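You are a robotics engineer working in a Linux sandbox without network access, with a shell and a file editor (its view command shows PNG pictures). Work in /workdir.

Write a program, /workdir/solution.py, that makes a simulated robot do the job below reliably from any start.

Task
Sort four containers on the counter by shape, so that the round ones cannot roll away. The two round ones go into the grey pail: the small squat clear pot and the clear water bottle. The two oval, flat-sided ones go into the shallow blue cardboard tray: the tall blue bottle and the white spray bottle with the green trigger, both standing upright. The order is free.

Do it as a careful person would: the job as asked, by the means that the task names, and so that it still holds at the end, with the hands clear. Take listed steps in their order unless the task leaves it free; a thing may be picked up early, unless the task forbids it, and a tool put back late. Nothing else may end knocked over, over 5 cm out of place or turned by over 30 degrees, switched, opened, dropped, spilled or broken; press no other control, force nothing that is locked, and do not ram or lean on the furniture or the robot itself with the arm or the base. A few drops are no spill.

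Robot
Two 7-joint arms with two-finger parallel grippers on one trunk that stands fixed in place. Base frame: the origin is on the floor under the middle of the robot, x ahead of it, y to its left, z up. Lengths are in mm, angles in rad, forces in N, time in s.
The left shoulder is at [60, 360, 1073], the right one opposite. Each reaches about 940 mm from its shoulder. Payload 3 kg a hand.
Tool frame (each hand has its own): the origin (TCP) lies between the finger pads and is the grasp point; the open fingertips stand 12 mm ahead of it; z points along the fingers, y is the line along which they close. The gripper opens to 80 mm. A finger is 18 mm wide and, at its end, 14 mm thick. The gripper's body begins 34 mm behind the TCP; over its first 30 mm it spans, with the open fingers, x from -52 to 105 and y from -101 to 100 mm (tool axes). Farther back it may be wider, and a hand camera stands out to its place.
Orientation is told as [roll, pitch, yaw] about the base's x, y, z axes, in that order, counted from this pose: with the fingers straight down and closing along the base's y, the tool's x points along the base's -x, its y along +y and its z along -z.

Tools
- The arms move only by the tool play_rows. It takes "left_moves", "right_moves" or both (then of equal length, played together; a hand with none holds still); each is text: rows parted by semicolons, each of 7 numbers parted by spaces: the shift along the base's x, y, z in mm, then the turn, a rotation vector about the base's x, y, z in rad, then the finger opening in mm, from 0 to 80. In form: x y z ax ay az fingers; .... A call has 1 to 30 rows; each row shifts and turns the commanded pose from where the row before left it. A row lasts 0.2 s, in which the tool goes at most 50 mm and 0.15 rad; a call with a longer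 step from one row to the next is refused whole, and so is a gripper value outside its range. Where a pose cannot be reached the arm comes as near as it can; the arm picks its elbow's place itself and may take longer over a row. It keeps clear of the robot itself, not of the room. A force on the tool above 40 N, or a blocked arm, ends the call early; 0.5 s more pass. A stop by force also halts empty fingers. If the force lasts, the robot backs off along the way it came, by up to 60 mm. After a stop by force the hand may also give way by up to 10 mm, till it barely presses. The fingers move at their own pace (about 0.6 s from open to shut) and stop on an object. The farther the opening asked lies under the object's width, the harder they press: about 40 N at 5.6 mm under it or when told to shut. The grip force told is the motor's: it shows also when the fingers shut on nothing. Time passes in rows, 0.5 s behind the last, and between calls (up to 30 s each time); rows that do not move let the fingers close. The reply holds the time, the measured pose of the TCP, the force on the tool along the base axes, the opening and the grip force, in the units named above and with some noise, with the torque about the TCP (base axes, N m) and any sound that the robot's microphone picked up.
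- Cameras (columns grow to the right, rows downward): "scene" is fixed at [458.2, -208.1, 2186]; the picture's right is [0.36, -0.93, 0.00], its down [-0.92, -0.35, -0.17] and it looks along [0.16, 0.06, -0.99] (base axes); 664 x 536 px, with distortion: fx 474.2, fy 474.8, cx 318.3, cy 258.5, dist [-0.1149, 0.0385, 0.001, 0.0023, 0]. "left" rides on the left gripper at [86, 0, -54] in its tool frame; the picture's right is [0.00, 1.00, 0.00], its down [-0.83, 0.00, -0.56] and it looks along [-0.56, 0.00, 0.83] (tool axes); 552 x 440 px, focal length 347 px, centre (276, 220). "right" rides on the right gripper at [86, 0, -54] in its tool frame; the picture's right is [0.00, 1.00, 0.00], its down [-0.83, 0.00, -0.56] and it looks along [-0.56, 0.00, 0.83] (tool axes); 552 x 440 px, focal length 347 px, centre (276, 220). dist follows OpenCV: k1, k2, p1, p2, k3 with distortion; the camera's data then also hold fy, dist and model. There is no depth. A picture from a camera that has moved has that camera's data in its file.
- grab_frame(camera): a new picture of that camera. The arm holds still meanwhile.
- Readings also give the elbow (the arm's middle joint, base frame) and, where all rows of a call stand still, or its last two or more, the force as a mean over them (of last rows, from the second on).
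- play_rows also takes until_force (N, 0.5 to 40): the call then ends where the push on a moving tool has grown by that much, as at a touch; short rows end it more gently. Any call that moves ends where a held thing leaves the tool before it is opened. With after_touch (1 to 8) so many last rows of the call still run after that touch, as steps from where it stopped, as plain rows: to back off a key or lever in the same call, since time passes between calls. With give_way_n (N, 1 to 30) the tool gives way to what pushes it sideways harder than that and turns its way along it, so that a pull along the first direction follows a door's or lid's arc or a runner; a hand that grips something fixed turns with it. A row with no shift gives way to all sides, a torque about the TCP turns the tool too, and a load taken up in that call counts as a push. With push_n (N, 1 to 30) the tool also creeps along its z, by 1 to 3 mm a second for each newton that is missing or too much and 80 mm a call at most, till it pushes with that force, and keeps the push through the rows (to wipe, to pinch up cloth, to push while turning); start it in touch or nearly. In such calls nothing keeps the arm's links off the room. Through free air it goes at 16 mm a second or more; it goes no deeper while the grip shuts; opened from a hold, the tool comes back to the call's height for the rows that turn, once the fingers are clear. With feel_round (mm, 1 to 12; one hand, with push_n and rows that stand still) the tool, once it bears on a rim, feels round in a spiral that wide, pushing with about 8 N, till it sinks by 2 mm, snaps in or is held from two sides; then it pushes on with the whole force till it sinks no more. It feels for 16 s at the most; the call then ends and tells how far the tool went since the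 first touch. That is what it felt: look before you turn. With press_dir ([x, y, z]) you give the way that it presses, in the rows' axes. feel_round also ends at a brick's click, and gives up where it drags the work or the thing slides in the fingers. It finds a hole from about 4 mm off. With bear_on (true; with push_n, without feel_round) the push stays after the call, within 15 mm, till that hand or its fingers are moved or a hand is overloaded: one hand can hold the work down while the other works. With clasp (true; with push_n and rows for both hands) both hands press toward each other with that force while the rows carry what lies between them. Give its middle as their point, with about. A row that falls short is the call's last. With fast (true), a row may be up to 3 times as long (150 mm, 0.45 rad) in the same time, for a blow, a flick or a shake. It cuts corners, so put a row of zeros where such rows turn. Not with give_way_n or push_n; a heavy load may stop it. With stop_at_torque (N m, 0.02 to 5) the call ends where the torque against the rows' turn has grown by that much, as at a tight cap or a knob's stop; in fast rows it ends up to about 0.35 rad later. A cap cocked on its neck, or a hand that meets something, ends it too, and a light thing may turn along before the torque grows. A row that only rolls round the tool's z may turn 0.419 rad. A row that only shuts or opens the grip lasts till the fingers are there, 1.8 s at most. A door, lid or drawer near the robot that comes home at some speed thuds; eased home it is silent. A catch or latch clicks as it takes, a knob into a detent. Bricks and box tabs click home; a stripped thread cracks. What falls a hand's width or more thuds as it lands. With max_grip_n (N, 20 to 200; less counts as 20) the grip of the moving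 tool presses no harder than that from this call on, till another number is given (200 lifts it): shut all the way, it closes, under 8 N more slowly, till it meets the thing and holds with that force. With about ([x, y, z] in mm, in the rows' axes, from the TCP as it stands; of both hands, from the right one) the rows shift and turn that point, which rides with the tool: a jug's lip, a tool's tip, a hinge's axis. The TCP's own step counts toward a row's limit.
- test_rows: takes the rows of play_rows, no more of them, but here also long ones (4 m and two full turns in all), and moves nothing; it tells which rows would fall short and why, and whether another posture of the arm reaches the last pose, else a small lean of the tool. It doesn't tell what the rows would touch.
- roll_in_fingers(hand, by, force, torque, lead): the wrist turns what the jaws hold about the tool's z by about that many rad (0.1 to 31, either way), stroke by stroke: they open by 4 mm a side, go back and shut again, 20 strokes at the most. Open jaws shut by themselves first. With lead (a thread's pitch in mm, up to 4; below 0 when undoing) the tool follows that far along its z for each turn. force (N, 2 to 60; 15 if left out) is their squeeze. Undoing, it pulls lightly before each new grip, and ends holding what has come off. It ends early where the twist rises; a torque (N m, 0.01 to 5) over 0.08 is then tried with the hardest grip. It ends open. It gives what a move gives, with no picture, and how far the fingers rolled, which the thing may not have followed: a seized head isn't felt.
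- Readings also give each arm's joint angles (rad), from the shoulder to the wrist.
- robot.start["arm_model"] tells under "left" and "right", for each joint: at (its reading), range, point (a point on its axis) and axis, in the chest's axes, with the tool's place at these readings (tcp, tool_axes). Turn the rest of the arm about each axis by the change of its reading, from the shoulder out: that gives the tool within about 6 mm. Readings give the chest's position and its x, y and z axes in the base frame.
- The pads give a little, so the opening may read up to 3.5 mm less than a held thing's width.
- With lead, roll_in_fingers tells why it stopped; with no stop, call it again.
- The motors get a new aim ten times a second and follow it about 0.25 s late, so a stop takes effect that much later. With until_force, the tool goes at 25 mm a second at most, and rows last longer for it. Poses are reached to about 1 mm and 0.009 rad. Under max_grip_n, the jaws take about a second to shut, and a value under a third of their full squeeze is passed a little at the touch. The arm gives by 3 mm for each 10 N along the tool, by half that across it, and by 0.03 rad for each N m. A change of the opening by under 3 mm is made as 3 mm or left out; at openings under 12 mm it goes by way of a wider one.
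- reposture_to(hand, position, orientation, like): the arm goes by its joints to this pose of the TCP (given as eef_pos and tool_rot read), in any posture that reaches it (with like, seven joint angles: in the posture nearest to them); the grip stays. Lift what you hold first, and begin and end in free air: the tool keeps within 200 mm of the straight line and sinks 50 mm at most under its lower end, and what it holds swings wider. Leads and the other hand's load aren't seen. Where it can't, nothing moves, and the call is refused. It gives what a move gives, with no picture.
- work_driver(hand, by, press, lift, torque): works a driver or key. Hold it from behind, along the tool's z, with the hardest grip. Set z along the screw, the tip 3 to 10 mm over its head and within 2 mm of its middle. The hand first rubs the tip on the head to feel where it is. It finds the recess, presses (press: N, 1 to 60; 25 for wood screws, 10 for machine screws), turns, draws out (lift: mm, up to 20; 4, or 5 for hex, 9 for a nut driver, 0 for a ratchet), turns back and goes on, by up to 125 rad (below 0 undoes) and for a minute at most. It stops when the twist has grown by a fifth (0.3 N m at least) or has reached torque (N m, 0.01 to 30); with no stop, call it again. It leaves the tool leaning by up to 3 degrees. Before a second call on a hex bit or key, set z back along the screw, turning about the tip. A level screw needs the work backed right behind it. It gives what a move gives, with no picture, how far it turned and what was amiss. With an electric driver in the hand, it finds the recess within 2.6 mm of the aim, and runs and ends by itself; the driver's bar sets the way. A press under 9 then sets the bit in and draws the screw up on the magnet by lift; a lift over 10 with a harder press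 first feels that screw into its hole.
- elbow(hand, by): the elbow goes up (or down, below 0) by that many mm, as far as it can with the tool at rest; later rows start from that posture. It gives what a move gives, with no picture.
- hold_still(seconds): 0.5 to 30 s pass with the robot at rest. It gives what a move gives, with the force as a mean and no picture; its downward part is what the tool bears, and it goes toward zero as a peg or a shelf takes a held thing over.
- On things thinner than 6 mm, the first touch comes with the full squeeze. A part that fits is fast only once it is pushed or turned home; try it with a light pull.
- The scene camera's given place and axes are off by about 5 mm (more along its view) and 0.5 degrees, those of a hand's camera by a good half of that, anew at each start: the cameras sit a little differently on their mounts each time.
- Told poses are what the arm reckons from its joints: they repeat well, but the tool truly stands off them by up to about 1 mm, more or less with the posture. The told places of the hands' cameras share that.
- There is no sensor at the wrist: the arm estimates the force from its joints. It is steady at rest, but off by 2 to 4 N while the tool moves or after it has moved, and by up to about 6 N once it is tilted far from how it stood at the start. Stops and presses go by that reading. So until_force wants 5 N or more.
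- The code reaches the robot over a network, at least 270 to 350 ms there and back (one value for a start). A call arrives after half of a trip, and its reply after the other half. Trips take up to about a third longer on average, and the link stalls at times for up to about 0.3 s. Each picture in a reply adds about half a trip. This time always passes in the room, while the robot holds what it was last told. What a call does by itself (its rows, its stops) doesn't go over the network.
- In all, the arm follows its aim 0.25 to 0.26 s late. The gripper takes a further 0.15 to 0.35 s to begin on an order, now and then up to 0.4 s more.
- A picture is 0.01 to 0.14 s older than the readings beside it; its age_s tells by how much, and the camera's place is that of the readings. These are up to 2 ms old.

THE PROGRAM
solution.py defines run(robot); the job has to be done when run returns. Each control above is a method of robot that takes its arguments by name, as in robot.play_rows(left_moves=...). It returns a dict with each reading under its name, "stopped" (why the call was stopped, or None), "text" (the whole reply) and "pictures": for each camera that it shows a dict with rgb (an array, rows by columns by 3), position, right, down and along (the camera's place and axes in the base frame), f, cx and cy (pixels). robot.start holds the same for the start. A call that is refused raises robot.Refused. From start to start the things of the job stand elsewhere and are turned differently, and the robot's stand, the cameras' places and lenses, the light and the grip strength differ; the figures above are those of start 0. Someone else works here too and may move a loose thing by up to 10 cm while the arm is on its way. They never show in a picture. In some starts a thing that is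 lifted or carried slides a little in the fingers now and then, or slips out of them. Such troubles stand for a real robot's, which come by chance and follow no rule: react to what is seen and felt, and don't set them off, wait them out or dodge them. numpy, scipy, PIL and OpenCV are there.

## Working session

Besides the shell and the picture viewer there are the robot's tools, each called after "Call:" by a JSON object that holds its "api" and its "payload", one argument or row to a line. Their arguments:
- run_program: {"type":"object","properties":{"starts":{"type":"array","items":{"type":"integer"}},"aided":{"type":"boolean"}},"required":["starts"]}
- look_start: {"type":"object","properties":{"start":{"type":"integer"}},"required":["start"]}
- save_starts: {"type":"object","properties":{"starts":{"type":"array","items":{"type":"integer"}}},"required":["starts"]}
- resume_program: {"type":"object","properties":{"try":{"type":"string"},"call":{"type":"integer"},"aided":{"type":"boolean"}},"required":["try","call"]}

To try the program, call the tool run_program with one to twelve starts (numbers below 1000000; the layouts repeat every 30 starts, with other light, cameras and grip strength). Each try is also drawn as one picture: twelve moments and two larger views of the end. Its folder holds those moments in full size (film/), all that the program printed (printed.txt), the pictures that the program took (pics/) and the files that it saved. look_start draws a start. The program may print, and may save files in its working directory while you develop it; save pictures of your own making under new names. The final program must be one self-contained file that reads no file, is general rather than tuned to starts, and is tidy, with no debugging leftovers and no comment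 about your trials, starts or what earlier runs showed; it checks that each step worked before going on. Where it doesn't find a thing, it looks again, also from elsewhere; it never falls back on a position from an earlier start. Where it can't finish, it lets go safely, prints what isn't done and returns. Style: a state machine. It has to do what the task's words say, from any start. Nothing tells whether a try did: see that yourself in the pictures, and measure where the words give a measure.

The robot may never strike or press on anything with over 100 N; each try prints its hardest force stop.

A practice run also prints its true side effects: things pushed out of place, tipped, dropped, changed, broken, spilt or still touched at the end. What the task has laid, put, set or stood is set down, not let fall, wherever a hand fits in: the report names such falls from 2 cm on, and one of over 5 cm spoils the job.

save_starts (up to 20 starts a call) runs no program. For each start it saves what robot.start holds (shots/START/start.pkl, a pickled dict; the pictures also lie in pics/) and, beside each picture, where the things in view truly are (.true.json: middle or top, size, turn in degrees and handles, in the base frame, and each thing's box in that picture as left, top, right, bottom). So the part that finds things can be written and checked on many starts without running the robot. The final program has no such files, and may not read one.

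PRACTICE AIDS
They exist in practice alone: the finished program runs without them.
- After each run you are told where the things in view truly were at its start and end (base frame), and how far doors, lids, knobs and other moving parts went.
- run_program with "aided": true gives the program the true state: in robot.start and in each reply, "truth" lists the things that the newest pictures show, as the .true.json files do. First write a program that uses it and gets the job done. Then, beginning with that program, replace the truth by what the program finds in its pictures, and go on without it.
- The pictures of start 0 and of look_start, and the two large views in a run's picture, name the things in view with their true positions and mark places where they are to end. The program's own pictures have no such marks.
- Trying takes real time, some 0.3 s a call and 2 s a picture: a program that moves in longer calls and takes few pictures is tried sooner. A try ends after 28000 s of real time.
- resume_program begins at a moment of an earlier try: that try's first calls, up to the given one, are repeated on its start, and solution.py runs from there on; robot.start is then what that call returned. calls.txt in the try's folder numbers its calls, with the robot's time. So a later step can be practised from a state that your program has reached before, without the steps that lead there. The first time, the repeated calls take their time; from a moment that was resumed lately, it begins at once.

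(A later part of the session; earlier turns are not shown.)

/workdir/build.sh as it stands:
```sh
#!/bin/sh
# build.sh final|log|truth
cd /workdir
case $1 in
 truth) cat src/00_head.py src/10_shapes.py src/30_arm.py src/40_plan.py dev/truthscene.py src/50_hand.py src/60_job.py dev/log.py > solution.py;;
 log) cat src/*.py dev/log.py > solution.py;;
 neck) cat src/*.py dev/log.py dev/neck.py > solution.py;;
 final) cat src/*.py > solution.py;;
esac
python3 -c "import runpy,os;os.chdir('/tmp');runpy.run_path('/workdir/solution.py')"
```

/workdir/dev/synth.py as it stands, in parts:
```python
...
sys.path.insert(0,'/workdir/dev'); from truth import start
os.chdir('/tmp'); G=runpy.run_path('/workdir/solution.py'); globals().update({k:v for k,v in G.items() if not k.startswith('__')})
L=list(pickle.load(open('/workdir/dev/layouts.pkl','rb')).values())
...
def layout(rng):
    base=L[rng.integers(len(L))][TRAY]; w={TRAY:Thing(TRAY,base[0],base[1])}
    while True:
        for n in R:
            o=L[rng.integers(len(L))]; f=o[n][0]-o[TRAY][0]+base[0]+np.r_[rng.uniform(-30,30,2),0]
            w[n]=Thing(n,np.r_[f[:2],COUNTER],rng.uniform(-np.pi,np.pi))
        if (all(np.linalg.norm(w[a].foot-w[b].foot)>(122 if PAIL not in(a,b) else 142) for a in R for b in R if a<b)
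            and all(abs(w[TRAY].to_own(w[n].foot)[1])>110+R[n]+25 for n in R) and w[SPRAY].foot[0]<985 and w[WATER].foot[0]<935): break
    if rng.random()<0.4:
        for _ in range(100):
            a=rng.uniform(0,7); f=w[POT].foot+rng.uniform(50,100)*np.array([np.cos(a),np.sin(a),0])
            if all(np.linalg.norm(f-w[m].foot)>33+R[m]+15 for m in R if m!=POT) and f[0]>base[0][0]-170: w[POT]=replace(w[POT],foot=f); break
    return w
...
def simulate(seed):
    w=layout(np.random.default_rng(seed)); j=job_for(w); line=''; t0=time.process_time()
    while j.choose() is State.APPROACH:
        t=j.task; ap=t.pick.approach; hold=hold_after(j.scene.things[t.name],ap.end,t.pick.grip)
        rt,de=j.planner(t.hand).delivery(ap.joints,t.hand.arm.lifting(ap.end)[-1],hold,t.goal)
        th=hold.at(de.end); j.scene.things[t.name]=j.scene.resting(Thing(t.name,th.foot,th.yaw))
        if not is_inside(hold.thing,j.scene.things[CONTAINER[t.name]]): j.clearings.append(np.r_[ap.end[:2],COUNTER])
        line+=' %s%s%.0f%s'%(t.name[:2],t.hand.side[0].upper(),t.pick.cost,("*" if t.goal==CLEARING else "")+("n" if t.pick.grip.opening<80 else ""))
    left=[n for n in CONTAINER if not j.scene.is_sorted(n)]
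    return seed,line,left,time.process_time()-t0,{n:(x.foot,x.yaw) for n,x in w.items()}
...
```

Call:
{"api": "run_program", "payload": {
  "starts": [4,42,74,107,197,75,108,72],
  "aided": true
}}

```text
start 4: the program ran to its end; ended at 255 s after 117 calls; force stops 0; side effects: none; picture: runs/031_start4/film.png
truly, at the start (base frame, mm): spray bottle middle [893.0, -235.0, 1050.0], turned -173.0 degrees; painting set box top [655.0, -650.0, 918.0], turned -169.0 degrees; fabric softener middle [570.0, -257.0, 1046.0], turned -121.0 degrees; touch-up pot middle [576.0, -32.0, 925.0], turned 164.0 degrees; pail grey top [595.0, 249.0, 919.0], turned 8.0 degrees; water bottle middle [755.0, -77.0, 1021.0], turned 96.0 degrees; lid middle [570.0, -257.0, 1163.0], turned -121.0 degrees; lid middle [755.0, -77.0, 1125.0], turned 96.0 degrees; paint pail middle [595.0, 249.0, 998.0], turned 8.0 degrees
truly, at the end (base frame, mm): spray bottle middle [536.0, -665.0, 1087.0], turned -167.0 degrees; painting set box top [655.0, -650.0, 918.0], turned -169.0 degrees; fabric softener middle [731.0, -630.0, 1083.0], turned -127.0 degrees; water bottle middle [566.0, 275.0, 1036.0], turned 99.0 degrees; lid middle [550.0, 293.0, 1137.0], turned 99.0 degrees; lid middle [731.0, -630.0, 1200.0], turned -127.0 degrees
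truly, parts that move: spray bottle trigger turns from 0 (shut) to 20 (open) degrees: -0 at the start, -0 to -0 on the way, -0 at the end; peninsula top drawer slides from 0 (shut) to 400 (open) mm: 0 at the start, 0 to 0 on the way, 0 at the end; dishwasher rinse button slides from 0 (shut) to 3 (open) mm: -0 at the start, -0 to -0 on the way, -0 at the end; wall anchor case lid turns from 0 (shut) to 120 (open) degrees: -0 at the start, -0 to -0 on the way, -0 at the end
Done: the pot and the water bottle are in the pail, the two oval bottles stand in the tray.
 | blR18 acgydrv | spR18 acgydrv | clL14 acgydrv | waL23 acgydrv []
{'cl': ([27.0, -24.0, 22.0], 18), 'wa': ([-29.0, 26.0, 121.0], 14)}

start 42: the program ran to its end; ended at 286 s after 134 calls; force stops 0; side effects: none; picture: runs/031_start42/film.png
truly, at the start (base frame, mm): spray bottle middle [785.0, -194.0, 1050.0], turned -55.0 degrees; painting set box top [555.0, -550.0, 918.0], turned -169.0 degrees; fabric softener middle [428.0, -174.0, 1046.0], turned 118.0 degrees; touch-up pot middle [636.0, 130.0, 925.0], turned 108.0 degrees; water bottle middle [622.0, 9.0, 1021.0], turned 10.0 degrees; lid middle [428.0, -174.0, 1163.0], turned 118.0 degrees; lid middle [622.0, 9.0, 1125.0], turned 10.0 degrees; paint pail middle [608.0, 279.0, 998.0], turned -173.0 degrees; spray bottle trigger middle [763.0, -164.0, 1140.0], turned to -0.0 degrees (shut 0.0, open 20.0)
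truly, at the end (base frame, mm): spray bottle middle [435.0, -561.0, 1087.0], turned -57.0 degrees; painting set box top [555.0, -550.0, 918.0], turned -169.0 degrees; fabric softener middle [652.0, -521.0, 1083.0], turned 117.0 degrees; water bottle middle [622.0, 295.0, 1045.0], turned 11.0 degrees; spray bottle trigger middle [415.0, -531.0, 1177.0], turned to -0.0 degrees (shut 0.0, open 20.0); lid middle [652.0, -521.0, 1200.0], turned 117.0 degrees; lid middle [622.0, 295.0, 1148.0], turned 11.0 degrees
truly, parts that move: spray bottle trigger turns from 0 (shut) to 20 (open) degrees: -0 at the start, -0 to -0 on the way, -0 at the end; wall anchor case lid turns from 0 (shut) to 120 (open) degrees: -0 at the start, -0 to -0 on the way, -0 at the end
Done: the pot and the water bottle are in the pail, the two oval bottles stand in the tray.
 | blR6 acgydrv | spR28 acgydrv | waR147 acgydrv | clL84 acgydrv | waL2 acgydrv []
{'cl': ([14.0, 17.0, 14.0], 180), 'wa': ([14.0, 16.0, 130.0], 0)}

start 74: the program ran to its end; ended at 283 s after 132 calls; force stops 0; side effects: none; picture: runs/031_start74/film.png
truly, at the start (base frame, mm): spray bottle middle [766.0, -340.0, 1050.0], turned 73.0 degrees; painting set box top [705.0, -600.0, 918.0], turned -169.0 degrees; fabric softener middle [606.0, -365.0, 1046.0], turned 15.0 degrees; touch-up pot middle [587.0, -13.0, 925.0], turned 145.0 degrees; pail grey top [677.0, 180.0, 919.0], turned 126.0 degrees; water bottle middle [728.0, 5.0, 1021.0], turned 53.0 degrees; lid middle [606.0, -365.0, 1163.0], turned 15.0 degrees; spray bottle trigger middle [756.0, -375.0, 1140.0], turned to -0.0 degrees (shut 0.0, open 20.0)
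truly, at the end (base frame, mm): spray bottle middle [578.0, -618.0, 1087.0], turned 78.0 degrees; painting set box top [705.0, -600.0, 918.0], turned -169.0 degrees; fabric softener middle [777.0, -581.0, 1083.0], turned 13.0 degrees; touch-up pot middle [645.0, 170.0, 929.0], turned 150.0 degrees; pail grey top [676.0, 182.0, 919.0], turned 124.0 degrees; water bottle middle [704.0, 198.0, 1025.0], turned 53.0 degrees; lid middle [704.0, 198.0, 1129.0], turned 53.0 degrees; lid middle [777.0, -581.0, 1200.0], turned 13.0 degrees
truly, parts that move: spray bottle trigger turns from 0 (shut) to 20 (open) degrees: -0 at the start, -0 to -0 on the way, -0 at the end; dishwasher rinse button slides from 0 (shut) to 3 (open) mm: -0 at the start, -0 to -0 on the way, -0 at the end; peninsula top drawer slides from 0 (shut) to 400 (open) mm: 0 at the start, 0 to 0 on the way, 0 at the end
Done: the pot and the water bottle are in the pail, the two oval bottles stand in the tray.
 | blR18 acgydrv | spR9 acgdrv | spR9 acgydrv | clL19 acgydrv | waL19 acgydrv []
{'cl': ([-31.0, -12.0, 14.0], 0), 'wa': ([28.0, 16.0, 110.0], 0)}

start 107: the program ran to its end; ended at 246 s after 116 calls; force stops 0; side effects: none; picture: runs/031_start107/film.png
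truly, at the start (base frame, mm): spray bottle middle [635.0, -354.0, 1050.0], turned 51.0 degrees; painting set box top [655.0, -600.0, 918.0], turned -169.0 degrees; fabric softener middle [513.0, -249.0, 1046.0], turned -78.0 degrees; touch-up pot middle [518.0, -79.0, 925.0], turned -112.0 degrees; water bottle middle [863.0, 28.0, 1021.0], turned -126.0 degrees; lid middle [513.0, -249.0, 1163.0], turned -78.0 degrees; spray bottle trigger middle [613.0, -383.0, 1140.0], turned to -0.0 degrees (shut 0.0, open 20.0); paint pail middle [635.0, 144.0, 998.0], turned -88.0 degrees; lid middle [863.0, 28.0, 1125.0], turned -126.0 degrees
truly, at the end (base frame, mm): spray bottle middle [530.0, -621.0, 1087.0], turned 47.0 degrees; painting set box top [655.0, -600.0, 918.0], turned -169.0 degrees; fabric softener middle [732.0, -580.0, 1083.0], turned -82.0 degrees; touch-up pot middle [653.0, 115.0, 950.0], turned -140.0 degrees; water bottle middle [604.0, 174.0, 1025.0], turned -127.0 degrees; spray bottle trigger middle [505.0, -647.0, 1177.0], turned to -0.0 degrees (shut 0.0, open 20.0); lid middle [604.0, 174.0, 1129.0], turned -127.0 degrees; lid middle [732.0, -580.0, 1200.0], turned -82.0 degrees
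truly, parts that move: spray bottle trigger turns from 0 (shut) to 20 (open) degrees: -0 at the start, -0 to -0 on the way, -0 at the end; dishwasher rinse button slides from 0 (shut) to 3 (open) mm: -0 at the start, -0 to -0 on the way, -0 at the end; dishwasher start button slides from 0 (shut) to 3 (open) mm: -0 at the start, -0 to -0 on the way, -0 at the end; peninsula top drawer slides from 0 (shut) to 400 (open) mm: 0 at the start, 0 to 0 on the way, 0 at the end
Done: the pot and the water bottle are in the pail, the two oval bottles stand in the tray.
 | blR12 acgydrv | spR7 acgydrv | clL14 acgydrv | waL32 acgydrv []
{'cl': ([26.0, -35.0, 35.0], 79), 'wa': ([-23.0, 24.0, 110.0], 0)}

start 197: the program ran to its end; ended at 259 s after 115 calls; force stops 0; side effects: none; picture: runs/031_start197/film.png
truly, at the start (base frame, mm): spray bottle middle [635.0, -354.0, 1050.0], turned 52.0 degrees; painting set box top [655.0, -600.0, 918.0], turned -169.0 degrees; fabric softener middle [513.0, -249.0, 1046.0], turned -78.0 degrees; touch-up pot middle [518.0, -79.0, 925.0], turned -112.0 degrees; pail grey top [635.0, 144.0, 919.0], turned -88.0 degrees; water bottle middle [863.0, 28.0, 1021.0], turned -126.0 degrees; spray bottle trigger middle [613.0, -383.0, 1140.0], turned to -0.0 degrees (shut 0.0, open 20.0); lid middle [513.0, -249.0, 1163.0], turned -78.0 degrees; paint pail middle [635.0, 144.0, 998.0], turned -88.0 degrees; lid middle [863.0, 28.0, 1125.0], turned -126.0 degrees
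truly, at the end (base frame, mm): spray bottle middle [536.0, -618.0, 1087.0], turned 47.0 degrees; painting set box top [655.0, -600.0, 918.0], turned -169.0 degrees; fabric softener middle [735.0, -578.0, 1083.0], turned -81.0 degrees; touch-up pot middle [600.0, 143.0, 949.0], turned -135.0 degrees; pail grey top [633.0, 144.0, 919.0], turned -88.0 degrees; water bottle middle [662.0, 146.0, 1025.0], turned -163.0 degrees; spray bottle trigger middle [511.0, -645.0, 1177.0], turned to -0.0 degrees (shut 0.0, open 20.0); lid middle [735.0, -578.0, 1200.0], turned -81.0 degrees; lid middle [662.0, 146.0, 1129.0], turned -163.0 degrees
truly, parts that move: spray bottle trigger turns from 0 (shut) to 20 (open) degrees: -0 at the start, -0 to -0 on the way, -0 at the end; dishwasher rinse button slides from 0 (shut) to 3 (open) mm: -0 at the start, -0 to -0 on the way, -0 at the end; dishwasher start button slides from 0 (shut) to 3 (open) mm: -0 at the start, -0 to -0 on the way, -0 at the end; peninsula top drawer slides from 0 (shut) to 400 (open) mm: 0 at the start, 0 to 0 on the way, 0 at the end
Done: the pot and the water bottle are in the pail, the two oval bottles stand in the tray.
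 | blR12 acgydrv | spR6 acgydrv | clL15 acgydrv | waL43 acgydrv []
{'cl': ([-33.0, -1.0, 34.0], 79), 'wa': ([29.0, 2.0, 110.0], 0)}

start 75: the program ran to its end; ended at 245 s after 117 calls; force stops 0; side effects: none; picture: runs/031_start75/film.png
truly, at the start (base frame, mm): spray bottle middle [948.0, -198.0, 1050.0], turned 27.0 degrees; painting set box top [655.0, -600.0, 918.0], turned -169.0 degrees; fabric softener middle [646.0, -352.0, 1046.0], turned -132.0 degrees; touch-up pot middle [583.0, -54.0, 925.0], turned -9.0 degrees; water bottle middle [684.0, 3.0, 1021.0], turned -59.0 degrees; lid middle [646.0, -352.0, 1163.0], turned -132.0 degrees; lid middle [684.0, 3.0, 1125.0], turned -59.0 degrees; paint pail middle [583.0, 163.0, 998.0], turned 107.0 degrees
truly, at the end (base frame, mm): spray bottle middle [530.0, -617.0, 1087.0], turned 32.0 degrees; painting set box top [655.0, -600.0, 918.0], turned -169.0 degrees; fabric softener middle [729.0, -578.0, 1083.0], turned -141.0 degrees; touch-up pot middle [554.0, 171.0, 929.0], turned 17.0 degrees; water bottle middle [617.0, 159.0, 1025.0], turned -48.0 degrees; spray bottle trigger middle [499.0, -636.0, 1177.0], turned to -0.0 degrees (shut 0.0, open 20.0); lid middle [729.0, -577.0, 1200.0], turned -141.0 degrees; lid middle [617.0, 159.0, 1129.0], turned -48.0 degrees
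truly, parts that move: spray bottle trigger turns from 0 (shut) to 20 (open) degrees: -0 at the start, -0 to -0 on the way, -0 at the end; dishwasher rinse button slides from 0 (shut) to 3 (open) mm: -0 at the start, -0 to -0 on the way, -0 at the end; peninsula top drawer slides from 0 (shut) to 400 (open) mm: 0 at the start, 0 to 0 on the way, 0 at the end; dishwasher start button slides from 0 (shut) to 3 (open) mm: -0 at the start, -0 to -0 on the way, -0 at the end
Done: the pot and the water bottle are in the pail, the two oval bottles stand in the tray.
 | blR12 acgydrv | spR92 acgydrv | clL39 acgydrv | waL11 acgydrv []
{'cl': ([-29.0, 8.0, 14.0], 0), 'wa': ([34.0, -4.0, 110.0], 0)}

start 108: the program ran to its end; ended at 244 s after 116 calls; force stops 0; side effects: none; picture: runs/031_start108/film.png
truly, at the start (base frame, mm): spray bottle middle [890.0, -164.0, 1050.0], turned 99.0 degrees; painting set box top [655.0, -550.0, 918.0], turned -169.0 degrees; fabric softener middle [529.0, -153.0, 1046.0], turned 71.0 degrees; touch-up pot middle [524.0, 113.0, 925.0], turned -120.0 degrees; pail grey top [680.0, 276.0, 919.0], turned -162.0 degrees; water bottle middle [784.0, 71.0, 1021.0], turned -19.0 degrees; lid middle [529.0, -153.0, 1163.0], turned 71.0 degrees; spray bottle trigger middle [896.0, -201.0, 1140.0], turned to -0.0 degrees (shut 0.0, open 20.0); lid middle [784.0, 71.0, 1125.0], turned -19.0 degrees
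truly, at the end (base frame, mm): spray bottle middle [540.0, -575.0, 1087.0], turned 126.0 degrees; painting set box top [655.0, -550.0, 918.0], turned -169.0 degrees; fabric softener middle [736.0, -528.0, 1083.0], turned 74.0 degrees; touch-up pot middle [706.0, 272.0, 929.0], turned -119.0 degrees; pail grey top [673.0, 278.0, 919.0], turned -163.0 degrees; water bottle middle [640.0, 282.0, 1025.0], turned -20.0 degrees; spray bottle trigger middle [561.0, -605.0, 1177.0], turned to -0.0 degrees (shut 0.0, open 20.0); lid middle [640.0, 282.0, 1129.0], turned -20.0 degrees; lid middle [736.0, -528.0, 1200.0], turned 74.0 degrees
truly, parts that move: spray bottle trigger turns from 0 (shut) to 20 (open) degrees: -0 at the start, -0 to -0 on the way, -0 at the end; peninsula top drawer slides from 0 (shut) to 400 (open) mm: 0 at the start, 0 to 0 on the way, 0 at the end
Done: the pot and the water bottle are in the pail, the two oval bottles stand in the tray.
 | blR12 acgydrv | spR153 acgydrv | clL14 acgydrv | waL17 acgydrv []
{'cl': ([33.0, -6.0, 14.0], 0), 'wa': ([-33.0, 4.0, 110.0], 0)}

start 72: the program ran to its end; ended at 244 s after 116 calls; force stops 0; side effects: none; picture: runs/031_start72/film.png
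truly, at the start (base frame, mm): spray bottle middle [785.0, -194.0, 1050.0], turned -55.0 degrees; painting set box top [555.0, -550.0, 918.0], turned -169.0 degrees; fabric softener middle [428.0, -174.0, 1046.0], turned 118.0 degrees; touch-up pot middle [636.0, 130.0, 925.0], turned 108.0 degrees; pail grey top [608.0, 279.0, 919.0], turned -173.0 degrees; water bottle middle [622.0, 9.0, 1021.0], turned 9.0 degrees; lid middle [428.0, -174.0, 1163.0], turned 118.0 degrees; lid middle [622.0, 9.0, 1125.0], turned 9.0 degrees; spray bottle trigger middle [763.0, -164.0, 1140.0], turned to -0.0 degrees (shut 0.0, open 20.0)
truly, at the end (base frame, mm): spray bottle middle [438.0, -566.0, 1087.0], turned -57.0 degrees; painting set box top [555.0, -550.0, 918.0], turned -169.0 degrees; fabric softener middle [655.0, -525.0, 1083.0], turned 117.0 degrees; touch-up pot middle [634.0, 292.0, 929.0], turned 107.0 degrees; pail grey top [606.0, 278.0, 919.0], turned -173.0 degrees; water bottle middle [576.0, 262.0, 1025.0], turned 14.0 degrees; spray bottle trigger middle [419.0, -535.0, 1177.0], turned to -0.0 degrees (shut 0.0, open 20.0); lid middle [655.0, -525.0, 1200.0], turned 117.0 degrees; lid middle [576.0, 262.0, 1129.0], turned 14.0 degrees
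truly, parts that move: spray bottle trigger turns from 0 (shut) to 20 (open) degrees: -0 at the start, -0 to -0 on the way, -0 at the end; wall anchor case lid turns from 0 (shut) to 120 (open) degrees: -0 at the start, -0 to -0 on the way, -0 at the end
Done: the pot and the water bottle are in the pail, the two oval bottles stand in the tray.
 | blR6 acgydrv | spR26 acgydrv | clL167 acgydrv | waL17 acgydrv []
{'cl': ([28.0, 14.0, 14.0], 0), 'wa': ([-30.0, -16.0, 110.0], 0)}
```

```bash
cd /workdir && sed -i 's/and w\[SPRAY\].foot\[0\]<985 and w\[WATER\].foot\[0\]<935)/and np.hypot(*(w[SPRAY].foot[:2]-(60,-360)))<933 and np.hypot(*(w[WATER].foot[:2]-(60,360)))<933)/' dev/synth.py && sed -i 's/if not is_inside(hold.thing,j.scene.things\[CONTAINER\[t.name\]\]): j.clearings.append(np.r_\[ap.end\[:2\],COUNTER\])/j.clearings.append(hold.thing.foot)/' dev/synth.py && cp solution.py /tmp/sol_synth.py && sed -i "s|runpy.run_path('/workdir/solution.py')|runpy.run_path('/tmp/sol_synth.py')|" dev/synth.py && export OMP_NUM_THREADS=1 OPENBLAS_NUM_THREADS=1 && python3 dev/synth.py 100 260 > /tmp/synth1.txt 2>&1; grep -c . /tmp/synth1.txt; grep -E "FAIL|Error" /tmp/synth1.txt
```

```text
Still running in the background as job /tmp/bash_jobs.1000/1809585956a0 (pid 8140).
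```

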